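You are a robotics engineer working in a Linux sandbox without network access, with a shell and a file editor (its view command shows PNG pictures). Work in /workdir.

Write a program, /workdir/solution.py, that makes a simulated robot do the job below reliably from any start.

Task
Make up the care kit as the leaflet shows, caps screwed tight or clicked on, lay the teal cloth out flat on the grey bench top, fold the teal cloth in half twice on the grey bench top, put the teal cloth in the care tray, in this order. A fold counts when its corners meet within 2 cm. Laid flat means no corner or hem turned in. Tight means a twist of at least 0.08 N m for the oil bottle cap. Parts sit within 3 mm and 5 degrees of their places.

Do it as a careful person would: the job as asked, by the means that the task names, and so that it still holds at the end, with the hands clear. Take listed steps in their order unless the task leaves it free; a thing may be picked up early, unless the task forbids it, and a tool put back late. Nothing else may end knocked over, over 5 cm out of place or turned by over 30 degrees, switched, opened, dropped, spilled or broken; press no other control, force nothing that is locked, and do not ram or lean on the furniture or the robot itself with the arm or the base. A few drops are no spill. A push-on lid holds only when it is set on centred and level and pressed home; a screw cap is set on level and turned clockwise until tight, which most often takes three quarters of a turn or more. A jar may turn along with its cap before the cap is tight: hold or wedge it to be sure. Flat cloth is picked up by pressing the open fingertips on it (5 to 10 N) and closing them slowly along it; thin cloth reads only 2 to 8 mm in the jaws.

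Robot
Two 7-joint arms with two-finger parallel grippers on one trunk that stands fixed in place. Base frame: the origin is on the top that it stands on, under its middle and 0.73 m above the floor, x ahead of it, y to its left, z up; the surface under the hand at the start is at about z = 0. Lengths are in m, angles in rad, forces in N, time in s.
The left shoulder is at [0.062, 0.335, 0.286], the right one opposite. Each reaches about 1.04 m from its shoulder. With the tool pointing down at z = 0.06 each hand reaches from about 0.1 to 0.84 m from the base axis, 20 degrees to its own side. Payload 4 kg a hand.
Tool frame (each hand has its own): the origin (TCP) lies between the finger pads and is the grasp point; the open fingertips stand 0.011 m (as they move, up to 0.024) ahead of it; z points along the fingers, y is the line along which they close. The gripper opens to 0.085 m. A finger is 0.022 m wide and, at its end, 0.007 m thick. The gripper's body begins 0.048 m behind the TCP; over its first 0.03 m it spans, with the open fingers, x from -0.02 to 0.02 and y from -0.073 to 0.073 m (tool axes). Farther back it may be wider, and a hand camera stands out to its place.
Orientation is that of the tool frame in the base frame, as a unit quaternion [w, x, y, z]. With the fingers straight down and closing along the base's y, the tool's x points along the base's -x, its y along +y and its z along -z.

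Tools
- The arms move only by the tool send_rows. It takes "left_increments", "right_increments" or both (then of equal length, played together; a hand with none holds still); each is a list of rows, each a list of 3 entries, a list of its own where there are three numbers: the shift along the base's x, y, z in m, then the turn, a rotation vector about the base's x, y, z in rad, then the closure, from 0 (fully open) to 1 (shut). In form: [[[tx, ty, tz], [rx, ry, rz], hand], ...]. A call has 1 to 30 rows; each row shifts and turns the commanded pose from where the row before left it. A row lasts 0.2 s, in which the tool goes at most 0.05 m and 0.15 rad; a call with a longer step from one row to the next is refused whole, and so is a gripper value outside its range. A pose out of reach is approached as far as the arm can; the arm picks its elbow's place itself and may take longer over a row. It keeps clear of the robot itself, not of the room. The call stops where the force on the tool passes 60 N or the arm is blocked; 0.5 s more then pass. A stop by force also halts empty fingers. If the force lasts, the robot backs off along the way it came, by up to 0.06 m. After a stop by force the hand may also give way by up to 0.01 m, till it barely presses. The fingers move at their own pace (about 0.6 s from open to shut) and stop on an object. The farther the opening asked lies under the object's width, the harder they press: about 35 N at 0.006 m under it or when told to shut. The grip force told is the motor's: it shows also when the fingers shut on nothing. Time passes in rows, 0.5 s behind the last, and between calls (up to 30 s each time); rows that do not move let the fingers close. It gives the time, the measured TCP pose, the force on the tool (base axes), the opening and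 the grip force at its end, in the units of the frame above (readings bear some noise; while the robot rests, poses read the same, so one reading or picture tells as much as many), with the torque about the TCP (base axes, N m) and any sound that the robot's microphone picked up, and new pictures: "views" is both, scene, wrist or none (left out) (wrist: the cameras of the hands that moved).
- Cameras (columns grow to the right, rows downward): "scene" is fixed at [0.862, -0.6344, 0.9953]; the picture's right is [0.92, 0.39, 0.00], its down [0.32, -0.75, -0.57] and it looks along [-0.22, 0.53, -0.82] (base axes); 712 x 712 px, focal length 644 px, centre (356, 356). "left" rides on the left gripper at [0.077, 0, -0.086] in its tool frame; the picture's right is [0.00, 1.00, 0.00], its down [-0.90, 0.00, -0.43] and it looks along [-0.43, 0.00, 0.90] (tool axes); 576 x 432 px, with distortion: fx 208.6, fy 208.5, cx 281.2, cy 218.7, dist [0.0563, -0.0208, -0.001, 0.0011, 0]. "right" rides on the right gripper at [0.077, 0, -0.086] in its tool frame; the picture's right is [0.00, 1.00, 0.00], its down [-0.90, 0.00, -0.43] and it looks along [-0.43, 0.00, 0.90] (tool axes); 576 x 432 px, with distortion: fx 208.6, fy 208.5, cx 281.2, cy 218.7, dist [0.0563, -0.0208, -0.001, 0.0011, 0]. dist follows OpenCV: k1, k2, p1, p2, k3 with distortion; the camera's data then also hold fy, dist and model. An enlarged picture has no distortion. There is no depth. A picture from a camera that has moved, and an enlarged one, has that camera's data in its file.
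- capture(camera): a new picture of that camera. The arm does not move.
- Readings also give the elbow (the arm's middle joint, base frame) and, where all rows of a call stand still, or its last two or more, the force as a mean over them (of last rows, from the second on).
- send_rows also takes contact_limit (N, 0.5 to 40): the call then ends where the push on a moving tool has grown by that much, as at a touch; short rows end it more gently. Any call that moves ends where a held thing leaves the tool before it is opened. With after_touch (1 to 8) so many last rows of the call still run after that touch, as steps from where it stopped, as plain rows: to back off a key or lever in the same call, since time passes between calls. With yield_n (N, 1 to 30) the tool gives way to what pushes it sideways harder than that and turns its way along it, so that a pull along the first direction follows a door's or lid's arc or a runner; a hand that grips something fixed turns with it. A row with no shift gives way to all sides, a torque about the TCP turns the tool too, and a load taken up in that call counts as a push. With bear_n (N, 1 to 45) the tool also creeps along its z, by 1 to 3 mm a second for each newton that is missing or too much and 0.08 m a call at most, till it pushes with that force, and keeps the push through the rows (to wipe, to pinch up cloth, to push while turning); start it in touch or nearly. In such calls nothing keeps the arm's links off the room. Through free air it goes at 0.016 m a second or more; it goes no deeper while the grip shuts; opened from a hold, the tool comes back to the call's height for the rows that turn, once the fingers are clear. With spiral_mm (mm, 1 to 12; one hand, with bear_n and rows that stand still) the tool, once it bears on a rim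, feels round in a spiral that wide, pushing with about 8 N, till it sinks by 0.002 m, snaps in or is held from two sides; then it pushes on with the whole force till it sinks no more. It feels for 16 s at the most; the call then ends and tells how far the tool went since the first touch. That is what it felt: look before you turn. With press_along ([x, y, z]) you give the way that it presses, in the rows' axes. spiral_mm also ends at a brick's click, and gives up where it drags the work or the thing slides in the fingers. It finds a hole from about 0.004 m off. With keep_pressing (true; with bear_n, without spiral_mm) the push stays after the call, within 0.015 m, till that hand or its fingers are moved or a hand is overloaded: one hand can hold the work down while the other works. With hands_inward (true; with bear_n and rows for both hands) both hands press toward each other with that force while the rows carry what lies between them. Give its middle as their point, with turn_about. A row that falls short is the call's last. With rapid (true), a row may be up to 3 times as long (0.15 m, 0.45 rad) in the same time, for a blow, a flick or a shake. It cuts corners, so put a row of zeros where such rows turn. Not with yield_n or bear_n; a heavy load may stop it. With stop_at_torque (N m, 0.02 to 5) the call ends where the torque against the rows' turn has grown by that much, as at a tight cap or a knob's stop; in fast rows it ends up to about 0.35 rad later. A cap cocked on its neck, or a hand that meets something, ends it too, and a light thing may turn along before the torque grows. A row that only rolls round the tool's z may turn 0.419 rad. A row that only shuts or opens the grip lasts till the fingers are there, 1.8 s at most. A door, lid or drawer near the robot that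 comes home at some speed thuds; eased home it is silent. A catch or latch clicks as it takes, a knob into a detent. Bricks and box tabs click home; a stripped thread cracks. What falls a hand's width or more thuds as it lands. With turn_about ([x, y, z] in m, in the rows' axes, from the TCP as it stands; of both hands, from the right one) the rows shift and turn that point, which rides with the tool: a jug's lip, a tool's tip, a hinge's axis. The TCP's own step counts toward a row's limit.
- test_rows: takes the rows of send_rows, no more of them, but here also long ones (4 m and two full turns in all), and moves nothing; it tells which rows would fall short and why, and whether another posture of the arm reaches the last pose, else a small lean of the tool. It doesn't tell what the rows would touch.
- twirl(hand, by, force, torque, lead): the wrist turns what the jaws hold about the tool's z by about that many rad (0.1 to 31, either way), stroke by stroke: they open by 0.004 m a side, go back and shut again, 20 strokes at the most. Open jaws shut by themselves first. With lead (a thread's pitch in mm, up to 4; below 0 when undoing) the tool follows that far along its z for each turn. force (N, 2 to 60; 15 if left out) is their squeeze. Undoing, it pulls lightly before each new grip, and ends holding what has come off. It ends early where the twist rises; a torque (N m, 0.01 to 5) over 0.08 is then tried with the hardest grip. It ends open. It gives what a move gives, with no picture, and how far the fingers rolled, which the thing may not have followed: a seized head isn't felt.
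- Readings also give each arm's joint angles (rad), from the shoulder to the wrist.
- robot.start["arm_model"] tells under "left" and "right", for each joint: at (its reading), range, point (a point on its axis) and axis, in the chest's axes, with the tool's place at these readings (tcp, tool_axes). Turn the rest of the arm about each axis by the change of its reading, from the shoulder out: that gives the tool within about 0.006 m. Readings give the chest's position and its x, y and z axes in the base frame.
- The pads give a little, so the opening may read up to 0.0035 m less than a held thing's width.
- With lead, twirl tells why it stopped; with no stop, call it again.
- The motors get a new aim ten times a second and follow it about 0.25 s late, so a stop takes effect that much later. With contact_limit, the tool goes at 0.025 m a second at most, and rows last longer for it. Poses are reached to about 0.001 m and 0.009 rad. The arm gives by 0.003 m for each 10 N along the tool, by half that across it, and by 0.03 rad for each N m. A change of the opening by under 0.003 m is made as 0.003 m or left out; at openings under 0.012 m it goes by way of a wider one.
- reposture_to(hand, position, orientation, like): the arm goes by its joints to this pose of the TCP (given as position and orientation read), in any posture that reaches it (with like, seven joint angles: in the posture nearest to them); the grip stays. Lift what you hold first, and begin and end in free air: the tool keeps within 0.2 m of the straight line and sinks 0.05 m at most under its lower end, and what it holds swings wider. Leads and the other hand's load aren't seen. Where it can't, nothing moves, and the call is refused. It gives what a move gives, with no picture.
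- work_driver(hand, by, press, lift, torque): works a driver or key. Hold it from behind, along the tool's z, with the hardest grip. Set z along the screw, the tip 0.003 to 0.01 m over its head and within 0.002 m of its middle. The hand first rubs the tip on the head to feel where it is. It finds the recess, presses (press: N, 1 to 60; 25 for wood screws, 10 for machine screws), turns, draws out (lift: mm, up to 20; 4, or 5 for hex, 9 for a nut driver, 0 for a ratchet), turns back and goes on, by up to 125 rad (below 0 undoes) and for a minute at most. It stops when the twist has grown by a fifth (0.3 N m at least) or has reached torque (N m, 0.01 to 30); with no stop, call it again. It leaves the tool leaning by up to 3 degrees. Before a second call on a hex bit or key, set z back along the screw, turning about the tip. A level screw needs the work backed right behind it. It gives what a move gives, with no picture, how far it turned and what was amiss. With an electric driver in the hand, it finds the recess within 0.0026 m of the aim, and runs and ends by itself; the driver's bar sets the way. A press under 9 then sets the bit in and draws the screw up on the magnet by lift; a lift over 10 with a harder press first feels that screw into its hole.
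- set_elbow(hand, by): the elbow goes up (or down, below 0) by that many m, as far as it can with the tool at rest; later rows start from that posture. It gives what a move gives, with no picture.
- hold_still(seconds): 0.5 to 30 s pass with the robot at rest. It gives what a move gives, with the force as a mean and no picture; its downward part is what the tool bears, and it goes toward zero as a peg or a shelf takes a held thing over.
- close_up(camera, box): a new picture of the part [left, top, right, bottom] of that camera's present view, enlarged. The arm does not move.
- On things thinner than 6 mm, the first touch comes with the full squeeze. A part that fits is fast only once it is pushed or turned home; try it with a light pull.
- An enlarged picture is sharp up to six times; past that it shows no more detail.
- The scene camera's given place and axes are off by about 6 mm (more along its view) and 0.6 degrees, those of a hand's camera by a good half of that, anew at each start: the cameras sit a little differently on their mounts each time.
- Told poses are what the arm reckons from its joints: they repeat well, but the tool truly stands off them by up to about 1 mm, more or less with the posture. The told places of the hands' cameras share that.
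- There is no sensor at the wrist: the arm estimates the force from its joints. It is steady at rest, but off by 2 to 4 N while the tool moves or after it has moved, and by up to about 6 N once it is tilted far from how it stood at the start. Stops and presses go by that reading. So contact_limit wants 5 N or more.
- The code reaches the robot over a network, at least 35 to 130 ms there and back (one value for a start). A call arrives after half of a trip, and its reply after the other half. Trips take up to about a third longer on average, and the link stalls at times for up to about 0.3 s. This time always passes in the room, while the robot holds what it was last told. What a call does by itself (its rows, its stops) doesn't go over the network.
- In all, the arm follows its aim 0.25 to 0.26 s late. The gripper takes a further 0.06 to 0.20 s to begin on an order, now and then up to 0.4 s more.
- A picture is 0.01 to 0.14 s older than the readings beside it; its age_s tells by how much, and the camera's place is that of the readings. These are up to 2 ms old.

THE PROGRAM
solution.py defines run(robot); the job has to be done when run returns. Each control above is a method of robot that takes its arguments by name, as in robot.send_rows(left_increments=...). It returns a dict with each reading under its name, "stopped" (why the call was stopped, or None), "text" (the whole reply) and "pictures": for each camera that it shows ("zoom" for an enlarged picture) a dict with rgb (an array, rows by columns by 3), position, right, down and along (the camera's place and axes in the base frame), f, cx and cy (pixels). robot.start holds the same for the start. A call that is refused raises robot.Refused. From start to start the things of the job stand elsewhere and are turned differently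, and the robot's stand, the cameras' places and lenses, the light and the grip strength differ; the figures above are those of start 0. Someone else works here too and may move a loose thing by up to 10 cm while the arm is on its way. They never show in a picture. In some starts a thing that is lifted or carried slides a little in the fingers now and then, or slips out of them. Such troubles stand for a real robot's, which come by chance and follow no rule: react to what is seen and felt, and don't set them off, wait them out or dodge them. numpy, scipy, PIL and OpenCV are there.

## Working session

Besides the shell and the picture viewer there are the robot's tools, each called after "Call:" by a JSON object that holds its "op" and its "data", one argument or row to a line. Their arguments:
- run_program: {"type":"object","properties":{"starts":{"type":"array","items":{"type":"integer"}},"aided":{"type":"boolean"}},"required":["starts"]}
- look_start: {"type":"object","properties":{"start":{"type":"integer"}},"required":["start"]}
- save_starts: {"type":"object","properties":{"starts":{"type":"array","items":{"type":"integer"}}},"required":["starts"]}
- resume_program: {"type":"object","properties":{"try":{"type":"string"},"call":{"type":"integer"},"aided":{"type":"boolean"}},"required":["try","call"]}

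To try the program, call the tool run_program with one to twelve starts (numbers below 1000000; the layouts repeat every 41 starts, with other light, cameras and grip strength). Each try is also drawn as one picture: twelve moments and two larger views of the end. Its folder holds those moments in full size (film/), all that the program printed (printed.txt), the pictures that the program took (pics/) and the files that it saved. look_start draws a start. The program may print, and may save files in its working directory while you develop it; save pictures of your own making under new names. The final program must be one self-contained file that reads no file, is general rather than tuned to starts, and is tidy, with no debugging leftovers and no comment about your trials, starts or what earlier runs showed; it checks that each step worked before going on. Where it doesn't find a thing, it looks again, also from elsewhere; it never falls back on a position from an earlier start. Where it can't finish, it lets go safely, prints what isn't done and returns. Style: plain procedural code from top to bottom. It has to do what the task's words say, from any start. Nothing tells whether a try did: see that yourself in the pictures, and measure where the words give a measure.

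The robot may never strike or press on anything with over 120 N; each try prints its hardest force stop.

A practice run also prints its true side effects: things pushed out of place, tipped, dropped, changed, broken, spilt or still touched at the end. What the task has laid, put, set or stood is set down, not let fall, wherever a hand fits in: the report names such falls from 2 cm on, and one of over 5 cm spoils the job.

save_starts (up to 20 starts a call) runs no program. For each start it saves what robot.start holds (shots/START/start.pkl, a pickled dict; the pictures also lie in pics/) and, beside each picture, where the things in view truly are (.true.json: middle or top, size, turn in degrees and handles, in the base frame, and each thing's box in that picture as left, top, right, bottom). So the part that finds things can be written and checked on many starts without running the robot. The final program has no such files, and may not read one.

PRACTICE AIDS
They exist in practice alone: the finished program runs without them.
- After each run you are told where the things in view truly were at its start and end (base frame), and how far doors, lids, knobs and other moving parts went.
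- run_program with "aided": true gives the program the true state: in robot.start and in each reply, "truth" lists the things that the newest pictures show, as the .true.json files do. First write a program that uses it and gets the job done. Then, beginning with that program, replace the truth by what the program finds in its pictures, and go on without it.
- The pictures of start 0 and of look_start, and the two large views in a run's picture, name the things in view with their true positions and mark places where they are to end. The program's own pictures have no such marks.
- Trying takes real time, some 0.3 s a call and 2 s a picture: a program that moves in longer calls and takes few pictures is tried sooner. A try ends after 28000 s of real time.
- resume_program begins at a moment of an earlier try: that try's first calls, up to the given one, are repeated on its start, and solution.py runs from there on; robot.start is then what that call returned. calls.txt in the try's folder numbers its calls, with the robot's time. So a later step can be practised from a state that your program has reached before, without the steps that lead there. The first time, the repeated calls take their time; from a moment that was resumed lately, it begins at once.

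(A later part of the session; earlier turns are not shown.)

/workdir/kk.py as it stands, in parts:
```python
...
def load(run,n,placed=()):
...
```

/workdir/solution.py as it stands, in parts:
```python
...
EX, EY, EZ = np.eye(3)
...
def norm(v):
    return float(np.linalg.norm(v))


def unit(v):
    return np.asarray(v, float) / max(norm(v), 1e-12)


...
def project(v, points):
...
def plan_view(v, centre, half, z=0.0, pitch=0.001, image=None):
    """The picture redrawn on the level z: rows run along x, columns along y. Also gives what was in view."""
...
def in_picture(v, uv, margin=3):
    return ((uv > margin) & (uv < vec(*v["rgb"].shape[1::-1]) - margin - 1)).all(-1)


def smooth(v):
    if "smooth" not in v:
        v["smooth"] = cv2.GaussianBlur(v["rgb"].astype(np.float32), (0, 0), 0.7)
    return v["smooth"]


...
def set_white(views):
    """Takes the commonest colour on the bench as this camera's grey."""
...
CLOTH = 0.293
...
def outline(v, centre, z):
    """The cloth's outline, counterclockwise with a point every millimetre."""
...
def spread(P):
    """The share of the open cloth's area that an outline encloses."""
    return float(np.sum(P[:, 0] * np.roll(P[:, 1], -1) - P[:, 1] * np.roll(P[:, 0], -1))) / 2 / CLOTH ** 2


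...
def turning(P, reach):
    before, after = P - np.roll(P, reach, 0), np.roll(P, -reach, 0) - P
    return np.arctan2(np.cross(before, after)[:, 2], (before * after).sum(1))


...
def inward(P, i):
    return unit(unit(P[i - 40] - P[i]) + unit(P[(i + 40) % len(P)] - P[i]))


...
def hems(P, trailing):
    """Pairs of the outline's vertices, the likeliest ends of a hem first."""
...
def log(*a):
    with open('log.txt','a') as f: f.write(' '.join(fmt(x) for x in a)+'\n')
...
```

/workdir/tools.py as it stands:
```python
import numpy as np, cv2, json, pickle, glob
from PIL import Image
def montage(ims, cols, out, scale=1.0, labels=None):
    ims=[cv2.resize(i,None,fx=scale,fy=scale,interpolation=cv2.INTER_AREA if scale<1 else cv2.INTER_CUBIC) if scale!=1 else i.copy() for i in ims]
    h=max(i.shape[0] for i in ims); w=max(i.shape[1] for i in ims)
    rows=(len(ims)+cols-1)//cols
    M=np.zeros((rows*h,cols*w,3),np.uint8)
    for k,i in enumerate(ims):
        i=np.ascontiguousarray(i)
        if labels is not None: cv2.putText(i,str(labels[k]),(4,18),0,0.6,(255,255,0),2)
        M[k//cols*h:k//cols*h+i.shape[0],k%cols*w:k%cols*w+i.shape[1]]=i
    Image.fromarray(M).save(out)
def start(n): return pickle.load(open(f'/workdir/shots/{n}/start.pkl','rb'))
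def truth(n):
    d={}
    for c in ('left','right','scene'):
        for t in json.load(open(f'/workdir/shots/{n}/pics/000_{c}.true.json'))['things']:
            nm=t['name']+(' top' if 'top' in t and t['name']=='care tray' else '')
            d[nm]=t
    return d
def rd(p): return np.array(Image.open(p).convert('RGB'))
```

```bash
cd /workdir; ls runs | tail -4; for d in runs/02[345]*; do echo == $d; grep -E "CWD|HOLD|GAPS|SPAN|TRUTH|END" $d/log.txt | cut -c1-150; done
```

```text
022_start9
023_start6
024_start6
025_start6
== runs/023_start6
CWD /workdir/runs/023_start6 23:33:10 23 (.link solution.py printed.txt pics)
HOLD 0.002
TRUTH 23 g0.002 A1.00 1.0 0.009 pairs [291.0, 291.0, 292.0, 294.0, 412.0, 415.0] ((0.402 -0.193 0.001) (0.694 -0.186 0.008) (0.683 0.108 0.005) (0.392
GAPS (0.0072 0.0019) (3.3 25.1) (0.04 0.04) 7
TRUTH 23 g0.002 A0.93 0.92 0.024 pairs [272.0, 286.0, 287.0, 291.0, 392.0, 412.0] ((0.401 -0.188 0.001) (0.673 -0.18 0.008) (0.684 0.111 0.005) (0.398
GAPS (0.0019 0.0076) (18.5 3.2) (0.04 0.04) 7
TRUTH 23 g0.002 A0.90 0.89 0.029 pairs [237.0, 280.0, 287.0, 291.0, 386.0, 387.0] ((0.409 -0.18 0.001) (0.695 -0.159 0.007) (0.697 0.078 0.001) (0.419
GAPS (0.0076 0.0019) (3.7 11.6) (0.04 0.04) 7
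TRUTH 23 end A0.97 0.96 0.011 pairs [284.0, 286.0, 289.0, 291.0, 398.0, 415.0] ((0.399 -0.19 0.001) (0.685 -0.181 0.008) (0.688 0.108 0.001) (0.397 0.
END 23:40:06
== runs/024_start6
CWD /workdir/runs/024_start6 23:41:15 24 (.link solution.py printed.txt pics)
HOLD 0.004
TRUTH 24 g0.004 A0.99 1.0 0.009 pairs [291.0, 291.0, 292.0, 294.0, 412.0, 415.0] ((0.402 -0.193 0.001) (0.694 -0.186 0.008) (0.683 0.108 0.005) (0.392
GAPS (0.004 0.0029) (6.2 6.1) (0.04 0.04) 7
TRUTH 24 g0.004 A0.94 0.94 0.028 pairs [270.0, 271.0, 294.0, 294.0, 391.0, 407.0] ((0.361 -0.157 0.001) (0.655 -0.158 0.008) (0.643 0.136 0.005) (0.37
GAPS (0.0019 0.0032) (19.6 4.9) (0.04 0.04) 7
TRUTH 24 g0.004 A0.19 0.19 0.066 pairs [54.0, 58.0, 79.0, 106.0, 109.0, 127.0] ((0.358 -0.152 0.001) (0.465 -0.171 0.001) (0.481 -0.119 0.001) (0.417 
TRUTH 24 end A0.18 0.19 0.066 pairs [54.0, 58.0, 79.0, 106.0, 109.0, 127.0] ((0.358 -0.152 0.001) (0.465 -0.171 0.001) (0.481 -0.119 0.001) (0.417 -0.
END 23:44:32
== runs/025_start6
CWD /workdir/runs/025_start6 23:45:25 25 (.link solution.py printed.txt pics)
HOLD 0.003
TRUTH 25 g0.003 A1.00 1.0 0.009 pairs [291.0, 291.0, 292.0, 294.0, 412.0, 415.0] ((0.402 -0.193 0.001) (0.694 -0.186 0.008) (0.683 0.108 0.005) (0.392
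GAPS (0.0043 0.0024) (2.4 6.5) (0.04 0.04) 7
TRUTH 25 g0.003 A0.85 0.85 0.033 pairs [224.0, 262.0, 289.0, 291.0, 376.0, 376.0] ((0.38 -0.163 0.001) (0.64 -0.196 0.008) (0.653 0.095 0.005) (0.366 
GAPS (0.0019 0.0032) (6.9 0.5) (0.04 0.04) 7
SPAN 0.1934 0.194 0.198 [0.5, 0.3, -1.5] [2.1, 0.2, 0.6]
TRUTH 25 g0.003 A0.98 0.98 0.008 pairs [282.0, 293.0, 293.0, 293.0, 404.0, 417.0] ((0.412 -0.195 0.001) (0.705 -0.185 0.004) (0.699 0.108 0.001) (0.41
GAPS (0.004 0.0024) (4.9 9.6) (0.04 0.04) 7
TRUTH 25 end A0.94 0.93 0.027 pairs [274.0, 289.0, 291.0, 294.0, 402.0, 410.0] ((0.401 -0.191 0.002) (0.692 -0.177 0.004) (0.677 0.112 0.001) (0.403 0
END 23:51:09
```

```bash
cd /workdir && for d in runs/02[345]*; do echo == $d; grep -A3 -B1 -E "GAPS" $d/log.txt | grep -v snap| sed -E 's/q7 [-0-9.]+//g; s/e \[[^]]*\]//g' | cut -c1-230; done; python3 - <<'E'
from tools import *
ims=[]
for r in ('023','025','024'):
    fs=sorted(glob.glob('runs/%s*/d*plan.png'%r)); ims+=[rd(f) for f in fs[1:]]
montage(ims,6,'tmp/m.png',0.66)
E
```

```text
== runs/023_start6
  mv t=220.5 w=865 (l 9 [0.4103, 0.0643, 0.025]  gap 0.0072 3.3 F [0.1, -3.2, 7.6]  ) (r 9 [0.4177, -0.155, 0.0251]  gap 0.0019 25.1 F [2.4, 4.6, 7.8]  )
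GAPS (0.0072 0.0019) (3.3 25.1) (0.04 0.04) 7
  mv t=225.8 w=893 (l 15 [0.5866, 0.0586, 0.3125]  gap 0.0019 10.8 F [-0.5, 1.0, -1.4]  ) (r 15 [0.5879, -0.1427, 0.3121]  gap 0.0019 24.0 F [1.5, 1.6, 0.6]  )
  mv t=229.1 w=913 (l 10 [0.7237, 0.0578, 0.3169]  gap 0.0019 10.6 F [-0.7, 1.0, -1.9]  ) (r 10 [0.7253, -0.1418, 0.3187]  gap 0.0019 24.6 F [1.4, 2.5, -0.6]  )
--
  mv t=253.1 w=1009 (l 9 [0.6702, 0.0739, 0.0248]  gap 0.0019 18.5 F [1.7, 0.2, 6.6]  ) (r 9 [0.6619, -0.1377, 0.0251]  gap 0.0076 3.2 F [0.9, 2.4, 7.9]  )
GAPS (0.0019 0.0076) (18.5 3.2) (0.04 0.04) 7
  mv t=254.4 w=1019 (l 15 [0.6638, 0.0667, 0.0897]  gap 0.0019 18.5 F [0.8, 0.5, -1.3]  OFF) (r 15 [0.6595, -0.1301, 0.0911]  gap 0.0019 0.0 F [2.1, -0.5, 0.8]  OFF) stopped in row 4 (right hand): the held thing left the tool; the
  mv t=256.3 w=1026 (l 6 [0.664, 0.0943, 0.0786]  gap 0.04 0.1 F [-0.6, 1.5, -1.4]  ) (r 6 [0.6596, -0.1578, 0.0841]  gap 0.04 0.0 F [1.3, -0.4, 1.7]  )
--
  mv t=273.9 w=1094 (l 9 [0.4355, 0.0767, 0.0251]  gap 0.0076 3.7 F [-0.9, -2.6, 6.0]  ) (r 9 [0.4287, -0.1432, 0.0249]  gap 0.0019 11.6 F [0.0, 5.8, 6.5]  )
GAPS (0.0076 0.0019) (3.7 11.6) (0.04 0.04) 7
  mv t=279.2 w=1123 (l 15 [0.5866, 0.0591, 0.3122]  gap 0.0019 12.8 F [0.7, 0.6, -0.9]  ) (r 15 [0.5881, -0.1425, 0.3118]  gap 0.0019 11.8 F [1.1, 0.4, -0.8]  )
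  mv t=281.8 w=1135 (l 10 [0.7229, 0.0589, 0.3188]  gap 0.0019 12.8 F [-0.8, 0.6, -0.9]  ) (r 10 [0.7251, -0.1414, 0.3188]  gap 0.0019 11.7 F [0.6, 1.4, -0.9]  )
== runs/024_start6
  mv t=212.5 w=92 (l 9 [0.4097, 0.0635, 0.0249]  gap 0.004 6.2 F [-0.1, -4.7, 7.4]  ) (r 9 [0.4183, -0.154, 0.0251]  gap 0.0029 6.1 F [0.5, 5.1, 6.6]  )
GAPS (0.004 0.0029) (6.2 6.1) (0.04 0.04) 7
  mv t=214.2 w=102 (l 15 [0.4085, 0.0577, 0.132]  gap 0.0024 2.6 F [0.7, 1.4, -1.9]  OFF) (r 15 [0.4159, -0.1447, 0.1321]  gap 0.0043 0.1 F [0.1, 2.2, -0.2]  OFF) stopped in row 5 (right hand): the held thing left the tool; the co
  mv t=216.0 w=110 (l 6 [0.4084, 0.0849, 0.1224]  gap 0.0404 0.1 F [0.1, 1.2, -1.3]  ) (r 6 [0.4158, -0.1719, 0.1202]  gap 0.0404 0.0 F [1.5, 1.0, 0.7]  )
--
  mv t=229.7 w=146 (l 9 [0.631, 0.0953, 0.0249]  gap 0.0019 19.6 F [0.0, -2.2, 7.6]  ) (r 9 [0.6375, -0.121, 0.0249]  gap 0.0032 4.9 F [1.6, 5.4, 6.4]  )
GAPS (0.0019 0.0032) (19.6 4.9) (0.04 0.04) 7
  mv t=234.4 w=172 (l 15 [0.5037, 0.0605, 0.3089]  gap 0.004 0.1 F [-0.3, 0.6, -1.8]  ) (r 15 [0.5051, -0.1441, 0.3114]  gap 0.0024 3.1 F [1.4, -0.3, -0.2]  )
  mv t=235.6 w=179 (l 10 [0.4263, 0.0569, 0.3129]  gap 0.004 0.2 F [0.5, 0.5, -2.5]  OFF) (r 10 [0.4269, -0.1414, 0.3138]  gap 0.0024 3.0 F [1.7, 2.1, -0.4]  OFF) stopped in row 4 (left hand): the held thing left the tool; the com
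== runs/025_start6
  mv t=213.6 w=98 (l 9 [0.4106, 0.0627, 0.0249]  gap 0.0043 2.4 F [0.1, -5.6, 8.4]  ) (r 9 [0.4187, -0.1547, 0.0251]  gap 0.0024 6.5 F [2.6, 4.5, 6.7]  )
GAPS (0.0043 0.0024) (2.4 6.5) (0.04 0.04) 7
  mv t=215.3 w=107 (l 15 [0.4089, 0.058, 0.1252]  gap 0.0032 0.1 F [0.7, 0.4, -1.2]  OFF) (r 15 [0.4156, -0.1462, 0.1249]  gap 0.0024 5.9 F [1.2, 0.0, 0.4]  OFF) stopped in row 5 (left hand): the held thing left the tool; the comm
  mv t=217.1 w=111 (l 6 [0.4085, 0.0853, 0.1095]  gap 0.0404 0.0 F [-1.1, -0.4, -1.2]  OFF) (r 6 [0.4159, -0.1731, 0.1215]  gap 0.04 0.1 F [3.1, 1.4, 0.2]  )
--
  mv t=231.5 w=152 (l 9 [0.6389, 0.0565, 0.0247]  gap 0.0019 6.9 F [1.1, 0.7, 6.0]  ) (r 9 [0.6291, -0.1561, 0.0251]  gap 0.0032 0.5 F [1.7, 2.4, 5.4]  )
GAPS (0.0019 0.0032) (6.9 0.5) (0.04 0.04) 7
  mv t=236.0 w=182 (l 15 [0.5038, 0.0563, 0.3092]  gap 0.0019 7.1 F [0.5, 0.3, -1.5]  ) (r 15 [0.5033, -0.1415, 0.3096]  gap 0.0032 0.6 F [2.1, 0.2, 0.6]  )
SPAN 0.1934 0.194 0.198 [0.5, 0.3, -1.5] [2.1, 0.2, 0.6]
--
  mv t=257.4 w=261 (l 9 [0.4319, 0.061, 0.0251]  gap 0.004 4.9 F [-0.2, -1.6, 8.1]  ) (r 9 [0.4286, -0.1557, 0.0252]  gap 0.0024 9.6 F [1.6, 5.1, 7.4]  )
GAPS (0.004 0.0024) (4.9 9.6) (0.04 0.04) 7
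  mv t=262.9 w=288 (l 15 [0.5859, 0.06, 0.3106]  gap 0.0024 1.6 F [0.4, 1.8, -1.3]  ) (r 15 [0.588, -0.1429, 0.314]  gap 0.0019 9.5 F [-0.3, 2.0, -0.5]  )
  mv t=266.2 w=303 (l 10 [0.7232, 0.0593, 0.3177]  gap 0.0024 1.8 F [0.2, 0.9, -1.4]  ) (r 10 [0.7263, -0.1412, 0.3168]  gap 0.0019 9.8 F [1.1, 1.0, -0.3]  )
```

View /workdir/tmp/m.png

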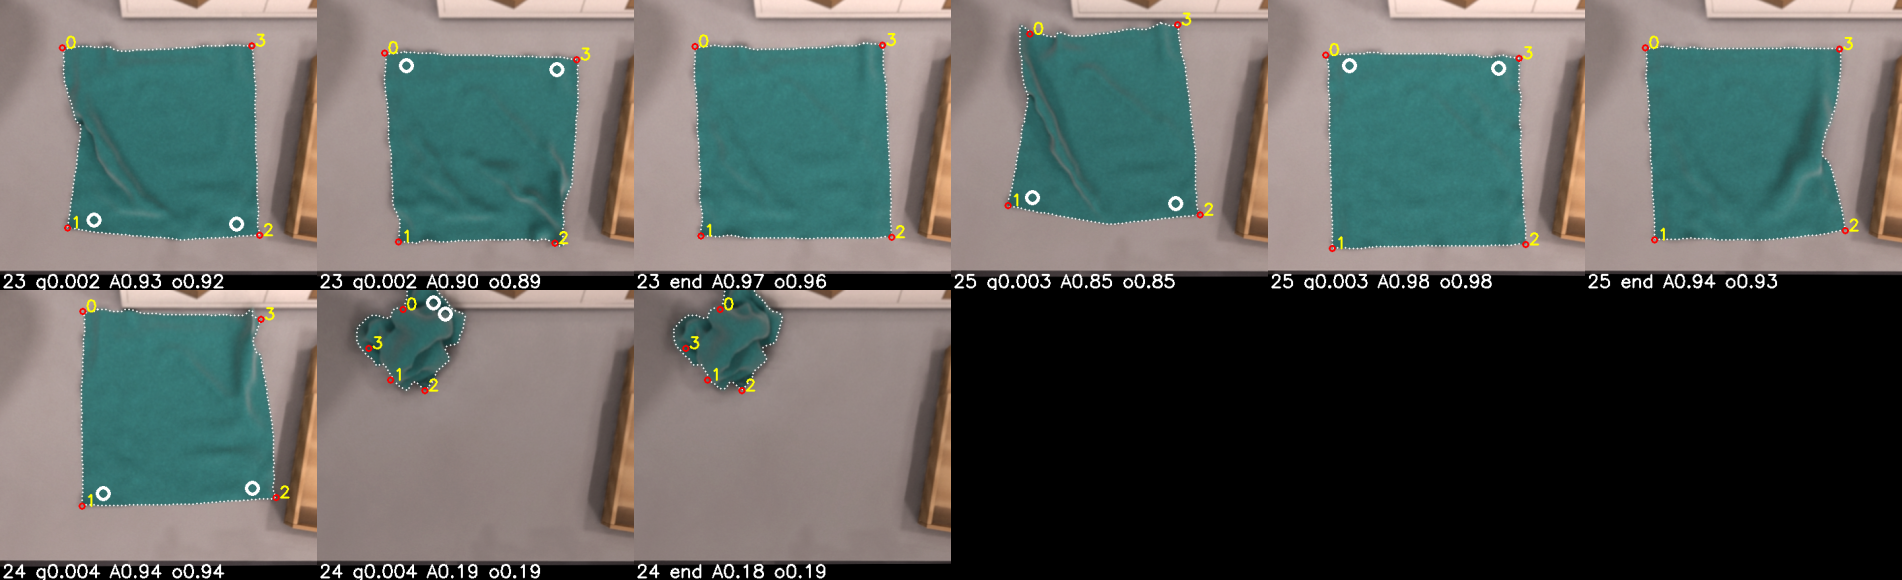

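```bash
cd /workdir
grep -h FLAT runs/022_start{4,6,17,25}/log.txt runs/02[35]*/log.txt | awk '$3>0.88' | uniq | cut -c1-140; sed -n '/hem0 A0.78/,$p' runs/022_start15/log.txt | cut -c1-330 | head -24; grep -n "def tinted" -A16 src/*.py; grep -n "def set_white" -A12 src/*.py; ls runs | cut -c1-3 | uniq -c | tr '\n' ' '
```

```text
FLAT 0.034 0.9125 [0.2801, 0.2751, 0.2921, 0.2751] [0.0005, 0.0205, 0.0007, 0.0075] 0.0149
FLAT 0.034 0.9687 [0.2856, 0.285, 0.2938, 0.2912] [0.0019, 0.0133, 0.0042, 0.0026] 0.0102
FLAT 0.034 0.9779 [0.2882, 0.2862, 0.2938, 0.292] [0.0013, 0.0125, 0.0047, 0.0009] 0.0092
FLAT 0.018 0.9707 [0.2872, 0.2839, 0.2923, 0.2906] [0.0017, 0.0078, 0.0022, 0.001] 0.0053
FLAT 0.034 0.9295 [0.29, 0.2693, 0.2849, 0.2891] [0.006, 0.0028, 0.001, 0.0036] 0.0082
FLAT 0.018 0.9949 [0.2929, 0.2904, 0.2935, 0.2916] [0.0026, 0.0009, 0.0013, 0.0025] 0.0039
FLAT 0.034 0.8828 [0.253, 0.2792, 0.2967, 0.283] [0.0058, 0.0124, 0.0106, 0.0135] 0.0114
FLAT 0.034 0.9233 [0.2905, 0.2736, 0.2878, 0.2861] [0.0053, 0.0042, 0.0413, 0.0167] 0.03
FLAT 0.034 0.8881 [0.2816, 0.2693, 0.282, 0.2909] [0.0081, 0.0254, 0.0143, 0.0229] 0.0237
FLAT 0.034 0.8901 [0.2751, 0.2607, 0.2942, 0.2943] [0.0138, 0.0213, 0.0131, 0.0214] 0.0187
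FLAT 0.034 0.9552 [0.2871, 0.2796, 0.2944, 0.2971] [0.0102, 0.0171, 0.0104, 0.0178] 0.0161
FLAT 0.034 0.9869 [0.2906, 0.2906, 0.2941, 0.2943] [0.0076, 0.0017, 0.0085, 0.0176] 0.0122
FLAT 0.018 0.9794 [0.2891, 0.2907, 0.2915, 0.2904] [0.001, 0.0011, 0.0029, 0.0143] 0.0101
FLAT 0.034 0.9442 [0.2804, 0.2762, 0.2938, 0.2953] [0.0017, 0.0144, 0.0059, 0.0081] 0.0111
FLAT 0.034 0.9903 [0.289, 0.2888, 0.2941, 0.2955] [0.0005, 0.0073, 0.0034, 0.0059] 0.0057
FLAT 0.034 0.9803 [0.2876, 0.2879, 0.2917, 0.2936] [0.0006, 0.0093, 0.001, 0.0056] 0.0065
FLAT 0.018 0.9972 [0.2902, 0.2911, 0.2954, 0.2933] [0.0013, 0.0073, 0.0029, 0.0036] 0.0057
TRUTH 15 hem0 A0.78 0.77 0.027 pairs [181.0, 187.0, 258.0, 268.0, 287.0, 348.0] ((0.401 0.09 0.001) (0.431 -0.166 0.003) (0.601 -0.089 0.001) (0.687 0.07 0.004))
  mv t=154.3 w=802 (l 17 [0.6585, 0.0532, 0.0269] e [1.2, -0.5, 1.7] gap 0.0405 F [-0.4, -0.8, 0.1] q7 1.066 ) (r 17 [0.4319, 0.0688, 0.0249] e [0.4, -0.4, -0.3] gap 0.0405 F [0.3, 1.7, -0.3] q7 -1.845 )
  mv t=162.4 w=844 (l 9 [0.6572, 0.0529, 0.0258] e [-1.3, -0.3, -1.1] gap 0.0064 F [-1.9, -1.3, 7.0] q7 1.065 ) (r 9 [0.4355, 0.0689, 0.0256] e [4.0, -0.3, 0.4] gap 0.0077 F [4.1, 1.3, 8.3] q7 -1.847 )
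GAPS (0.0064 0.0077) (0.04 0.04) 7
  mv t=163.9 w=853 (l 19 [0.6419, 0.0558, 0.1108] e [52.8, -11.6, -205.5] gap 0.002 F [-1.2, -1.7, -1.8] q7 1.059 OFF) (r 19 [0.4432, 0.0679, 0.1108] e [-146.7, 194.9, -205.2] gap 0.0 F [0.8, 1.5, -1.2] q7 -1.922 OFF) stopped in row 4 (right hand): the held thing left the tool; the commanded pose is now the measured one
  mv t=167.9 w=869 (r 15 [0.4429, 0.0683, 0.1552] e [-7.1, 568.3, -144.8] gap 0.0851 F [1.2, 0.7, -1.0] q7 -2.546 OFF)
  mv t=172.9 w=895 (l 28 [0.5214, -0.1356, 0.3049] e [-6.6, -225.6, 265.9] gap 0.002 F [-0.8, -2.3, 0.1] q7 0.714 OFF)
  mv t=174.5 w=904 (l 3 [0.5214, -0.1356, 0.3049] e [0.0, 0.0, 0.0] gap 0.04 F [-0.8, -2.3, 0.1] q7 0.714 )
  mv t=176.1 w=906 (l 5 [0.5213, -0.0848, 0.4951] e [-0.1, 0.8, 0.2] gap 0.04 F [-1.0, -1.3, -0.3] q7 0.831 )
  mv t=181.3 w=915 (l 13 [0.5213, -0.0772, 0.4756] e [0.3, -47.2, 131.6] gap 0.0851 F [-0.6, -1.1, 0.6] q7 0.637 OFF) (r 13 [0.4398, 0.0027, 0.2097] e [19.8, 452.7, -70.3] gap 0.0851 F [0.0, 1.1, -0.7] q7 -1.635 OFF)
  snap 17 left
FLAT 0.034 0.2723 [0.1756, 0.2701, 0.0688, 0.1982] [0.0073, 0.05, 0.0193, 0.0002] 0.0264
TRUTH 15 one A0.27 0.28 0.053 pairs [54.0, 69.0, 94.0, 117.0, 140.0, 194.0] ((0.599 -0.197 0.001) (0.484 -0.175 0.003) (0.537 -0.167 0.001) (0.675 -0.142 0.006))
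  mv t=183.1 w=920 (l 13 [0.5208, -0.0762, 0.4756] e [70.8, -546.2, 175.6] gap 0.0851 F [-0.5, -1.4, -0.6] q7 0.637 OFF)
  mv t=185.2 w=923 (r 12 [0.439, 0.0021, 0.2096] e [-207.8, 163.6, 186.2] gap 0.0524 F [-0.1, 1.2, -0.9] q7 -1.635 OFF)
  mv t=186.8 w=926 (l 3 [0.5208, -0.0762, 0.4755] e [0.0, 0.0, -0.1] gap 0.0405 F [-0.5, -1.5, -0.3] q7 0.637 ) (r 3 [0.439, 0.0021, 0.2096] e [0.0, 0.0, 0.0] gap 0.0405 F [-0.1, 1.1, -0.9] q7 -1.635 )
  mv t=189.3 w=930 (l 5 [0.5211, -0.0756, 0.5353] e [0.3, -49.4, -130.2] gap 0.0405 F [-1.0, -1.3, -0.2] q7 0.695 OFF) (r 5 [0.4391, 0.002, 0.2672] e [0.1, 49.9, -132.4] gap 0.0405 F [-0.1, 0.1, -0.8] q7 -1.688 OFF)
  mv t=191.5 w=933 (l 12 [0.5208, -0.0761, 0.534] e [-0.2, -46.1, 190.0] gap 0.0851 F [-0.3, -1.1, 0.0] q7 0.682 OFF) (r 12 [0.4392, 0.002, 0.2671] e [19.2, 452.0, -12.9] gap 0.0851 F [-0.2, 0.1, -0.8] q7 -1.688 OFF)
  snap 18 left
FLAT 0.034 0.2716 [0.174, 0.267, 0.072, 0.1981] [0.0072, 0.049, 0.0203, 0.0003] 0.0249
  test left hand would fall short: row 1, 7, 8 (row 1: the arm would meet the other arm; short by 0.081 m and 0.75 rad; another posture of the arm reaches the last pose) right hand would fall short: row 1 (row 1: the arm would meet the other arm; short by 0.078 m and 0.82 rad; another posture of the arm reaches the last pose)
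  test left hand would fall short: row 1, 7 (row 1: the arm would meet the other arm; short by 0.081 m and 0.75 rad; no clear posture reaches the last pose from here; it does with the tool turned by [-0.262, -0.052, 0.0] rad about the base axes) right hand would fall short: row 1 (row 1: the arm would meet the other arm; short b
  test left hand would fall short: row 1 (row 1: the arm would meet the other arm; short by 0.17 m and 0.157 rad; no clear posture reaches the last pose from here; it does with the tool turned by [-0.244, -0.105, 0.0] rad about the base axes) right hand would fall short: row 1 (row 1: the arm would meet the other arm; short by 0
  test left hand would fall short: row 1 (row 1: the arm would meet the other arm; short by 0.17 m and 0.157 rad; another posture of the arm reaches the last pose) right hand would fall short: row 1 (row 1: the arm would meet the other arm; short by 0.12 m and 0.035 rad; another posture of the arm reaches the last pose)
src/b_things.py:101:def tinted(v, name):
src/b_things.py-102-    """Where the picture shows the colour of a thing."""
src/b_things.py-103-    if "tints" not in v:
src/b_things.py-104-        r, light, b = np.moveaxis(np.log((smooth(v) + 2) / S[v["camera"]]["white"]), -1, 0)
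src/b_things.py-105-        red, blue = r - light, b - light
src/b_things.py-106-        around = cv2.medianBlur(np.ascontiguousarray(v["rgb"][..., 1]), int(0.1 * min(v["f"], 1200)) * 2 + 1)
src/b_things.py-107-        amber = red > np.minimum(0.11 - 0.55 * np.minimum(blue, 0), 0.44)
src/b_things.py-108-        yellow = (blue < -0.1 - 1.7 * red) & (blue < -0.35) & (red > 0.03) & (red < 0.32)
src/b_things.py-109-        gold = yellow & (blue < -0.9 + 0.5 * np.maximum(light - 0.4, 0))
src/b_things.py-110-        v["tints"] = {
src/b_things.py-111-            OIL: amber, TIN: yellow & ~gold & (light > 0), LID: yellow,
src/b_things.py-112-            SOAP: (abs(red) < 0.06) & (abs(blue + 0.02) < 0.07) & (smooth(v)[..., 1] > 1.17 * around) & (light > 0.12),
src/b_things.py-113-            OIL_CAP: (red < -0.17) & (blue < -0.13) & (blue < 0.35 * red), SOAP_CAP: (blue > 0.3) & (red < -0.15),
src/b_things.py-114-            "tray": (red > 0.1) & (blue < -0.15) & ~amber & ~yellow,
src/b_things.py-115-            "board": (red < -0.09) & (red > -0.27) & (blue > 0.08) & (blue < 0.26),
src/b_things.py-116-            "cloth": (red < -0.24) & (abs(blue) < 0.26) & (blue > 0.35 * red) & (blue < -0.4 * red) & (light > -2.3)}
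src/b_things.py-117-    return v["tints"][name].astype(np.float32)
src/b_things.py:91:def set_white(views):
src/b_things.py-92-    """Takes the commonest colour on the bench as this camera's grey."""
src/b_things.py-93-    plans = [plan_view(v, vec(0.55, v["p"][1], 0), 0.17, pitch=0.004, image=smooth(v) + 2) for v in views]
src/b_things.py-94-    colours = np.vstack([flat[seen] for flat, seen in plans])
src/b_things.py-95-    warmth = np.log(colours[:, 0] / colours[:, 2])
src/b_things.py-96-    counts, bounds = np.histogram(warmth, 200, (-1, 1))
src/b_things.py-97-    common = bounds[np.argmax(ndimage.gaussian_filter1d(counts * 1.0, 1.5))] + 0.005
src/b_things.py-98-    S[views[0]["camera"]]["white"] = np.median(colours[abs(warmth - common) < 0.04], 0)
src/b_things.py-99-
src/b_things.py-100-
src/b_things.py-101-def tinted(v, name):
src/b_things.py-102-    """Where the picture shows the colour of a thing."""
src/b_things.py-103-    if "tints" not in v:
      1 003       1 004       4 005       6 006       6 007       6 008       1 009       1 010       1 011       1 012       8 013       9 014       4 015       1 016       1 017       8 018       8 019       3 020      12 021      12 022       1 023       1 024       1 025 
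```

```bash
cd /workdir && cat > mkset.py <<'E'
import sys,re,os
from tools import *
import solution as s
S=s.S
out=pickle.load(open('tmp/set.pkl','rb')) if os.path.exists('tmp/set.pkl') else []
have={(d['run'],d['k']) for d in out}
for run in sorted(sum([glob.glob('runs/%s_*'%r) for r in sys.argv[1:]],[])):
    way=None; last=None
    lines=open(run+'/log.txt').read().split('\n')
    for n,l in enumerate(lines):
        if l.startswith('STROKE'):
            m=re.findall(r'\[([^\]]*)\]',l); way=np.array(eval(m[-1]))
        if l.startswith('TRUTH') and ' one ' in l: way=None
        m=re.match(r'  snap (\d+) left',l)
        if not m: continue
        k=int(m.group(1))
        if (run,k) in have: continue
        v=pickle.load(open(run+'/v%03d.pkl'%k,'rb')); t=v['truth'].get('teal cloth')
        if not t or v['p'][2]<0.35 or abs(v['p'][1])>0.13 or v['gap']<0.07: continue
        v['rgb']=rd(run+'/v%03d.png'%k); S['left']={}; s.set_white([dict(v,p=v['p'])]) if False else None
        flat,seen=s.plan_view(v,np.array([0.55,-0.08,0]),0.17,pitch=0.004,image=s.smooth(v)+2); c=flat[seen]
        c=c[(np.log(c[:,0]/c[:,1])>-0.2)]
        if len(c)<50: continue
        S['left']['white']=np.median(c,0)
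        P=s.outline(v,np.array([0.548,-0.03,0]),0.003)
        if P is None or not s.in_picture(v,s.project(v,P),6).all(): continue
        img,_=s.plan_view(v,np.array([0.548,-0.05,0]),0.33,0.003)
        out.append(dict(run=run,k=k,P=P,C=np.array(t['own_corners']),open=t['lies_open'],way=way,img=img,white=S['left']['white']))
pickle.dump(out,open('tmp/set.pkl','wb')); print(len(out))
E
time python3 mkset.py 021 022
```

```text
250
real	0m17.010s
user	0m13.075s
sys	0m4.591s
```

```bash
cd /workdir && cat > tmp/an.py <<'E'
import sys; sys.path.insert(0,'.')
from tools import *
import itertools, solution as s
from scipy import ndimage
from scipy.optimize import minimize
from solution import unit,norm,EZ,CLOTH
D=[d for d in pickle.load(open('tmp/set.pkl','rb')) if d['way'] is not None and 0.24<s.spread(d['P'])<0.86]
keep=[]
for d in D:
    C=d['C']; side=[norm(C[i]-C[i-1]) for i in range(4)]
    if 'fold' in ''.join(glob.glob(d['run']+'/d%03d*'%d['k'])): continue
    dd=np.sort([norm(C[i]-C[j]) for i in range(4) for j in range(i)])
    if dd[1]<0.03: continue
    keep.append(d)
D=keep; print(len(D))
def verts(P):
    turn=s.turning(P,10)+s.turning(P,22)
    return np.flatnonzero((turn==ndimage.maximum_filter1d(turn,31,mode='wrap'))&(turn>1.1))
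def vf(d,i):
    P=d['P']; n=len(P); tr=-d['way']
    a8,a20,a40=[s.turning(P,r)[i] for r in (8,20,40)]
    run=P[(i+np.arange(-45,46))%n]
    dev=[abs(np.cross(unit(r[-1]-r[0]),r-r[0])[:,2]).max() for r in (run[:46],run[45:])]
    q=((P[i]+0.028*s.inward(P,i))[:2]-np.array([0.548,-0.05])+0.33)*1000
    g=np.log(ndimage.gaussian_filter(d['img'][...,1].astype(float),1.5)+2)
    if 'mask' not in d:
        m=np.zeros(g.shape,np.uint8); cv2.fillPoly(m,[((P[:,1::-1]-np.array([-0.05,0.548])+0.33)*1000).astype(np.int32)],1); d['mask']=cv2.erode(m,np.ones((7,7)))>0
    X,Y=np.mgrid[:660,:660]; patch=d['mask']&(np.hypot(X-q[0],Y-q[1])<28)
    sd=g[patch].std() if patch.sum()>20 else 0.2
    return dict(a8=a8,a20=a20,a40=a40,dev=max(dev),dev0=min(dev),sd=sd,behind=(P@tr).max()-P[i]@tr,depth=np.ptp(P@tr))
for d in D:
    P=d['P']; d['V']=verts(P); d['F']={i:vf(d,i) for i in d['V']}
    for i in d['V']:
        r=np.linalg.norm(d['C'][:,:2]-P[i,:2],axis=1); o=np.argsort(r); d['F'][i].update(c=o[0],r=r[o[0]],r2=r[o[1]])
pickle.dump(D,open('tmp/set2.pkl','wb'))
F=[f for d in D for f in d['F'].values()]
y=np.array([f['r']<0.015 for f in F]); print(len(F),y.mean())
for k in ('a8','a20','a40','dev','dev0','sd','behind'):
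    x=np.array([f[k] for f in F]); print(k,np.percentile(x[y],[5,25,50,75,95]).round(3),np.percentile(x[~y],[5,25,50,75,95]).round(3))
E
python3 tmp/an.py
```

```text
120
689 0.49637155297532654
a8 [0.69  1.02  1.204 1.377 1.743] [0.433 0.605 0.763 0.945 1.31 ]
a20 [0.733 1.233 1.404 1.561 1.929] [0.563 0.732 0.905 1.128 1.531]
a40 [0.673 1.229 1.461 1.625 2.068] [0.248 0.692 0.986 1.266 1.695]
dev [0.001 0.002 0.004 0.008 0.012] [0.001 0.004 0.006 0.009 0.013]
dev0 [0.001 0.001 0.002 0.003 0.007] [0.001 0.001 0.002 0.004 0.007]
sd [0.021 0.035 0.072 0.127 0.223] [0.027 0.069 0.112 0.169 0.244]
behind [0.    0.001 0.11  0.189 0.278] [0.    0.081 0.143 0.192 0.259]
```

```bash
cd /workdir && cat > tmp/an2.py <<'E'
import sys; sys.path.insert(0,'.')
from tools import *
import itertools, solution as s
from scipy.optimize import minimize
from solution import unit,norm,EZ,CLOTH
D=pickle.load(open('tmp/set2.pkl','rb'))
def vfeat(f):
    return dict(a8=min(f['a8'],1.4),off20=abs(f['a20']-1.5),off40=min(abs(f['a40']-1.57),0.9),dev=f['dev']*100,sd=min(f['sd'],0.2)*10,rel=f['behind']/f['depth'],tip=1.0*(f['behind']<0.012))
def pairs(d):
    P=d['P']; n=len(P); out=[]; area=s.spread(P)
    for i,j in itertools.permutations(d['V'],2):
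        run,L=P[(i+np.arange((j-i)%n+1))%n],norm(P[j]-P[i])
        if L<0.11 or len(run)>420 or L>0.32: continue
        u=unit(P[j]-P[i]); w=np.cross(EZ,u); bulge=(run-P[i])@w
        a,b=d['F'][i],d['F'][j]; fa,fb=vfeat(a),vfeat(b)
        x={k:fa[k]+fb[k] for k in fa}
        x.update(relmin=min(fa['rel'],fb['rel']),a8min=min(fa['a8'],fb['a8']),L=min(L,CLOTH)*10,over=max(0,L-CLOTH)*100,bout=-bulge.min()*100,bin=bulge.max()*100,runlen=abs(min(len(run),400)/1000-CLOTH)*10,
                 between=sum(max(0,d['F'][k]['a8']-0.8) for k in d['V'] if 0<(k-i)%n<(j-i)%n))
        adj=(a['c']-b['c'])%2==1
        good=adj and max(a['r'],b['r'])<0.03 and min(a['r2'],b['r2'])>0.05
        out.append((i,j,x,good,adj and max(a['r'],b['r'])<0.045))
    return out
for d in D: d['pairs']=pairs(d)
D=[d for d in D if d['pairs']]
has=np.array([any(p[3] for p in d['pairs']) for d in D]); A=np.array([s.spread(d['P']) for d in D])
print(len(D),'has good',has.mean(),'small',has[A<0.6].mean(),(A<0.6).sum())
def fit(DD,keys,lam=0.15):
    DD=[d for d in DD if any(p[3] for p in d['pairs'])]
    XS=[np.array([[p[2][k] for k in keys] for p in d['pairs']]) for d in DD]; YS=[np.array([p[3] for p in d['pairs']]) for d in DD]
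    def loss(w):
        t=lam*w@w; g=2*lam*w
        for X,y in zip(XS,YS):
            z=X@w; e=np.exp(z-z.max()); t-=np.log(e[y].sum()/e.sum()); g=g-(e[y]@X[y]/e[y].sum()-e@X/e.sum())
        return t,g
    return minimize(loss,np.zeros(len(keys)),jac=True).x
def cv(keys):
    ok=np.zeros(len(D),bool); ok2=ok.copy(); runs=sorted({d['run'] for d in D})
    for f in range(6):
        te=set(runs[f::6]); w=fit([d for d in D if d['run'] not in te],keys)
        for n,d in enumerate(D):
            if d['run'] in te:
                b=max(d['pairs'],key=lambda p:np.array([p[2][k] for k in keys])@w); ok[n]=b[3]; ok2[n]=b[4]
    return ok[has&(A<0.6)].mean(),ok[has&(A>=0.6)].mean(),ok2[A<0.6].mean()
allk=list(D[0]['pairs'][0][2])
if __name__=='__main__':
    old=[]
    for d in D:
        h=s.hems(d['P'],-d['way']); g={(p[0],p[1]):p[3] for p in d['pairs']}
        old.append(bool(h) and g.get((h[0][1],h[0][2]),False))
    old=np.array(old); print('old',old[has&(A<0.6)].mean(),old[has&(A>=0.6)].mean())
    print(cv(allk),dict(zip(allk,fit(D,allk).round(2))))
    for keys in (['a8','off20','relmin','L','bout','over'],['a8','off20','relmin','L','bout','bin','over','between'],['a8','off20','relmin','rel','L','bout','bin','over','sd'],['a8','off20','off40','relmin','tip','L','bout','bin','over','dev'],['a8','off40','relmin','bout','runlen']):
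        print(cv(keys),dict(zip(keys,fit(D,keys).round(2))))
E
python3 tmp/an2.py
```

```text
120 has good 0.775 small 0.7127659574468085 94
old 0.5970149253731343 0.8846153846153846
(np.float64(0.7313432835820896), np.float64(0.9230769230769231), np.float64(0.7872340425531915)) {'a8': np.float64(1.5), 'off20': np.float64(-1.32), 'off40': np.float64(0.57), 'dev': np.float64(0.97), 'sd': np.float64(-1.22), 'rel': np.float64(-0.47), 'tip': np.float64(0.48), 'relmin': np.float64(-0.42), 'a8min': np.float64(2.43), 'L': np.float64(-1.43), 'over': np.float64(-0.78), 'bout': np.float64(-0.51), 'bin': np.float64(-1.29), 'runlen': np.float64(-3.27), 'between': np.float64(-1.46)}
(np.float64(0.6417910447761194), np.float64(0.8461538461538461), np.float64(0.6914893617021277)) {'a8': np.float64(2.18), 'off20': np.float64(-2.02), 'relmin': np.float64(-1.08), 'L': np.float64(0.52), 'bout': np.float64(-0.2), 'over': np.float64(-1.95)}
(np.float64(0.6865671641791045), np.float64(0.8461538461538461), np.float64(0.7553191489361702)) {'a8': np.float64(2.08), 'off20': np.float64(-1.88), 'relmin': np.float64(-1.41), 'L': np.float64(0.69), 'bout': np.float64(-0.37), 'bin': np.float64(-1.1), 'over': np.float64(-1.49), 'between': np.float64(-2.1)}
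(np.float64(0.6716417910447762), np.float64(0.9230769230769231), np.float64(0.7553191489361702)) {'a8': np.float64(2.43), 'off20': np.float64(-1.65), 'relmin': np.float64(-0.41), 'rel': np.float64(-0.46), 'L': np.float64(0.98), 'bout': np.float64(-0.4), 'bin': np.float64(-0.9), 'over': np.float64(-1.59), 'sd': np.float64(-1.01)}
(np.float64(0.6716417910447762), np.float64(0.8461538461538461), np.float64(0.7553191489361702)) {'a8': np.float64(2.27), 'off20': np.float64(-2.27), 'off40': np.float64(0.55), 'relmin': np.float64(-0.76), 'tip': np.float64(0.78), 'L': np.float64(0.72), 'bout': np.float64(-0.49), 'bin': np.float64(-1.18), 'over': np.float64(-1.62), 'dev': np.float64(0.17)}
(np.float64(0.6268656716417911), np.float64(0.8461538461538461), np.float64(0.6808510638297872)) {'a8': np.float64(2.89), 'off40': np.float64(-0.88), 'relmin': np.float64(-1.45), 'bout': np.float64(-0.15), 'runlen': np.float64(-1.89)}
```

```bash
cd /workdir && cat > tmp/an3.py <<'E'
import sys; sys.path.insert(0,'tmp')
from an2 import *
def lfit(DD,keys,lam=0.1):
    X=np.array([[p[2][k] for k in keys]+[10] for d in DD for p in d['pairs']]); y=np.array([p[3] for d in DD for p in d['pairs']])*1.0
    def loss(w):
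        z=X@w; return np.sum(np.logaddexp(0,z)-y*z)+lam*w@w, X.T@(1/(1+np.exp(-z))-y)+2*lam*w
    return minimize(loss,np.zeros(X.shape[1]),jac=True).x
def lcv(keys):
    ok=np.zeros(len(D),bool); z=np.zeros(len(D)); runs=sorted({d['run'] for d in D})
    for f in range(8):
        te=set(runs[f::8]); w=lfit([d for d in D if d['run'] not in te],keys)
        for n,d in enumerate(D):
            if d['run'] in te:
                sc=[np.array([p[2][k] for k in keys]+[10])@w for p in d['pairs']]; b=int(np.argmax(sc)); ok[n]=d['pairs'][b][3]; z[n]=sc[b]
    return ok,z
for keys in (allk,['a8','a8min','off20','relmin','L','bout','bin','runlen','between'],['a8min','off20','relmin','bout','bin','runlen','between'],['a8min','off20','relmin','bout','bin','runlen','between','sd'],['a8','off20','relmin','bout','bin','runlen','over']):
    ok,z=lcv(keys); m=A<0.6
    print(ok[has&m].mean().round(2),ok[has&~m].mean().round(2),[(int(((z>a)&(z<=b)&m).sum()),ok[(z>a)&(z<=b)&m].mean().round(2)) for a,b in ((-99,-2),(-2,-1),(-1,0),(0,1),(1,99))])
    print('   ',{k:float(w) for k,w in zip(keys+['b/10'],lfit(D,keys).round(2))})
mind=np.array([min(norm(d['C'][i]-d['C'][j]) for i in range(4) for j in range(i)) for d in D])
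print('no good:',np.round(mind[~has]*1000),np.round(A[~has],2))
E
python3 tmp/an3.py
```

```text
120 has good 0.775 small 0.7127659574468085 94
0.73 0.85 [(0, np.float64(nan)), (4, np.float64(0.25)), (22, np.float64(0.55)), (45, np.float64(0.56)), (23, np.float64(0.48))]
    {'a8': -0.17, 'off20': -0.41, 'off40': -1.13, 'dev': 1.15, 'sd': -0.4, 'rel': -0.16, 'tip': -0.54, 'relmin': -1.58, 'a8min': 2.33, 'L': -0.08, 'over': -4.25, 'bout': -0.14, 'bin': -0.23, 'runlen': -1.04, 'between': -0.52, 'b/10': 0.02}
0.75 0.88 [(0, np.float64(nan)), (3, np.float64(0.33)), (25, np.float64(0.4)), (52, np.float64(0.62)), (14, np.float64(0.5))]
    {'a8': -0.04, 'a8min': 1.91, 'off20': -0.91, 'relmin': -1.25, 'L': -0.63, 'bout': -0.15, 'bin': -0.22, 'runlen': -1.51, 'between': -0.49, 'b/10': 0.14}
0.76 0.88 [(0, np.float64(nan)), (3, np.float64(0.33)), (28, np.float64(0.46)), (49, np.float64(0.61)), (14, np.float64(0.5))]
    {'a8min': 1.86, 'off20': -0.81, 'relmin': -1.4, 'bout': -0.16, 'bin': -0.19, 'runlen': -1.01, 'between': -0.43, 'b/10': -0.05}
0.78 0.88 [(0, np.float64(nan)), (3, np.float64(0.33)), (33, np.float64(0.52)), (42, np.float64(0.62)), (16, np.float64(0.5))]
    {'a8min': 1.85, 'off20': -0.76, 'relmin': -1.3, 'bout': -0.15, 'bin': -0.15, 'runlen': -1.0, 'between': -0.39, 'sd': -0.18, 'b/10': -0.02}
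0.73 0.88 [(0, np.float64(nan)), (1, np.float64(1.0)), (32, np.float64(0.44)), (49, np.float64(0.55)), (12, np.float64(0.58))]
    {'a8': 1.0, 'off20': -0.91, 'relmin': -1.19, 'bout': -0.17, 'bin': -0.17, 'runlen': -0.98, 'over': -4.19, 'b/10': -0.09}
no good: [45. 42. 35.  7. 39. 83.  3. 42. 49. 68. 43. 42. 25. 40. 45. 55. 50. 31.
 51. 54. 46. 11. 11. 12. 47. 13. 23.] [0.48 0.52 0.53 0.39 0.46 0.6  0.43 0.47 0.29 0.5  0.35 0.51 0.39 0.27
 0.29 0.45 0.45 0.47 0.49 0.27 0.33 0.5  0.5  0.48 0.44 0.4  0.42]/workdir/tmp/an3.py:18: RuntimeWarning: Mean of empty slice.
  print(ok[has&m].mean().round(2),ok[has&~m].mean().round(2),[(int(((z>a)&(z<=b)&m).sum()),ok[(z>a)&(z<=b)&m].mean().round(2)) for a,b in ((-99,-2),(-2,-1),(-1,0),(0,1),(1,99))])
numpy/_core/_methods.py:144: RuntimeWarning: invalid value encountered in scalar divide
  ret = ret.dtype.type(ret / rcount)
```

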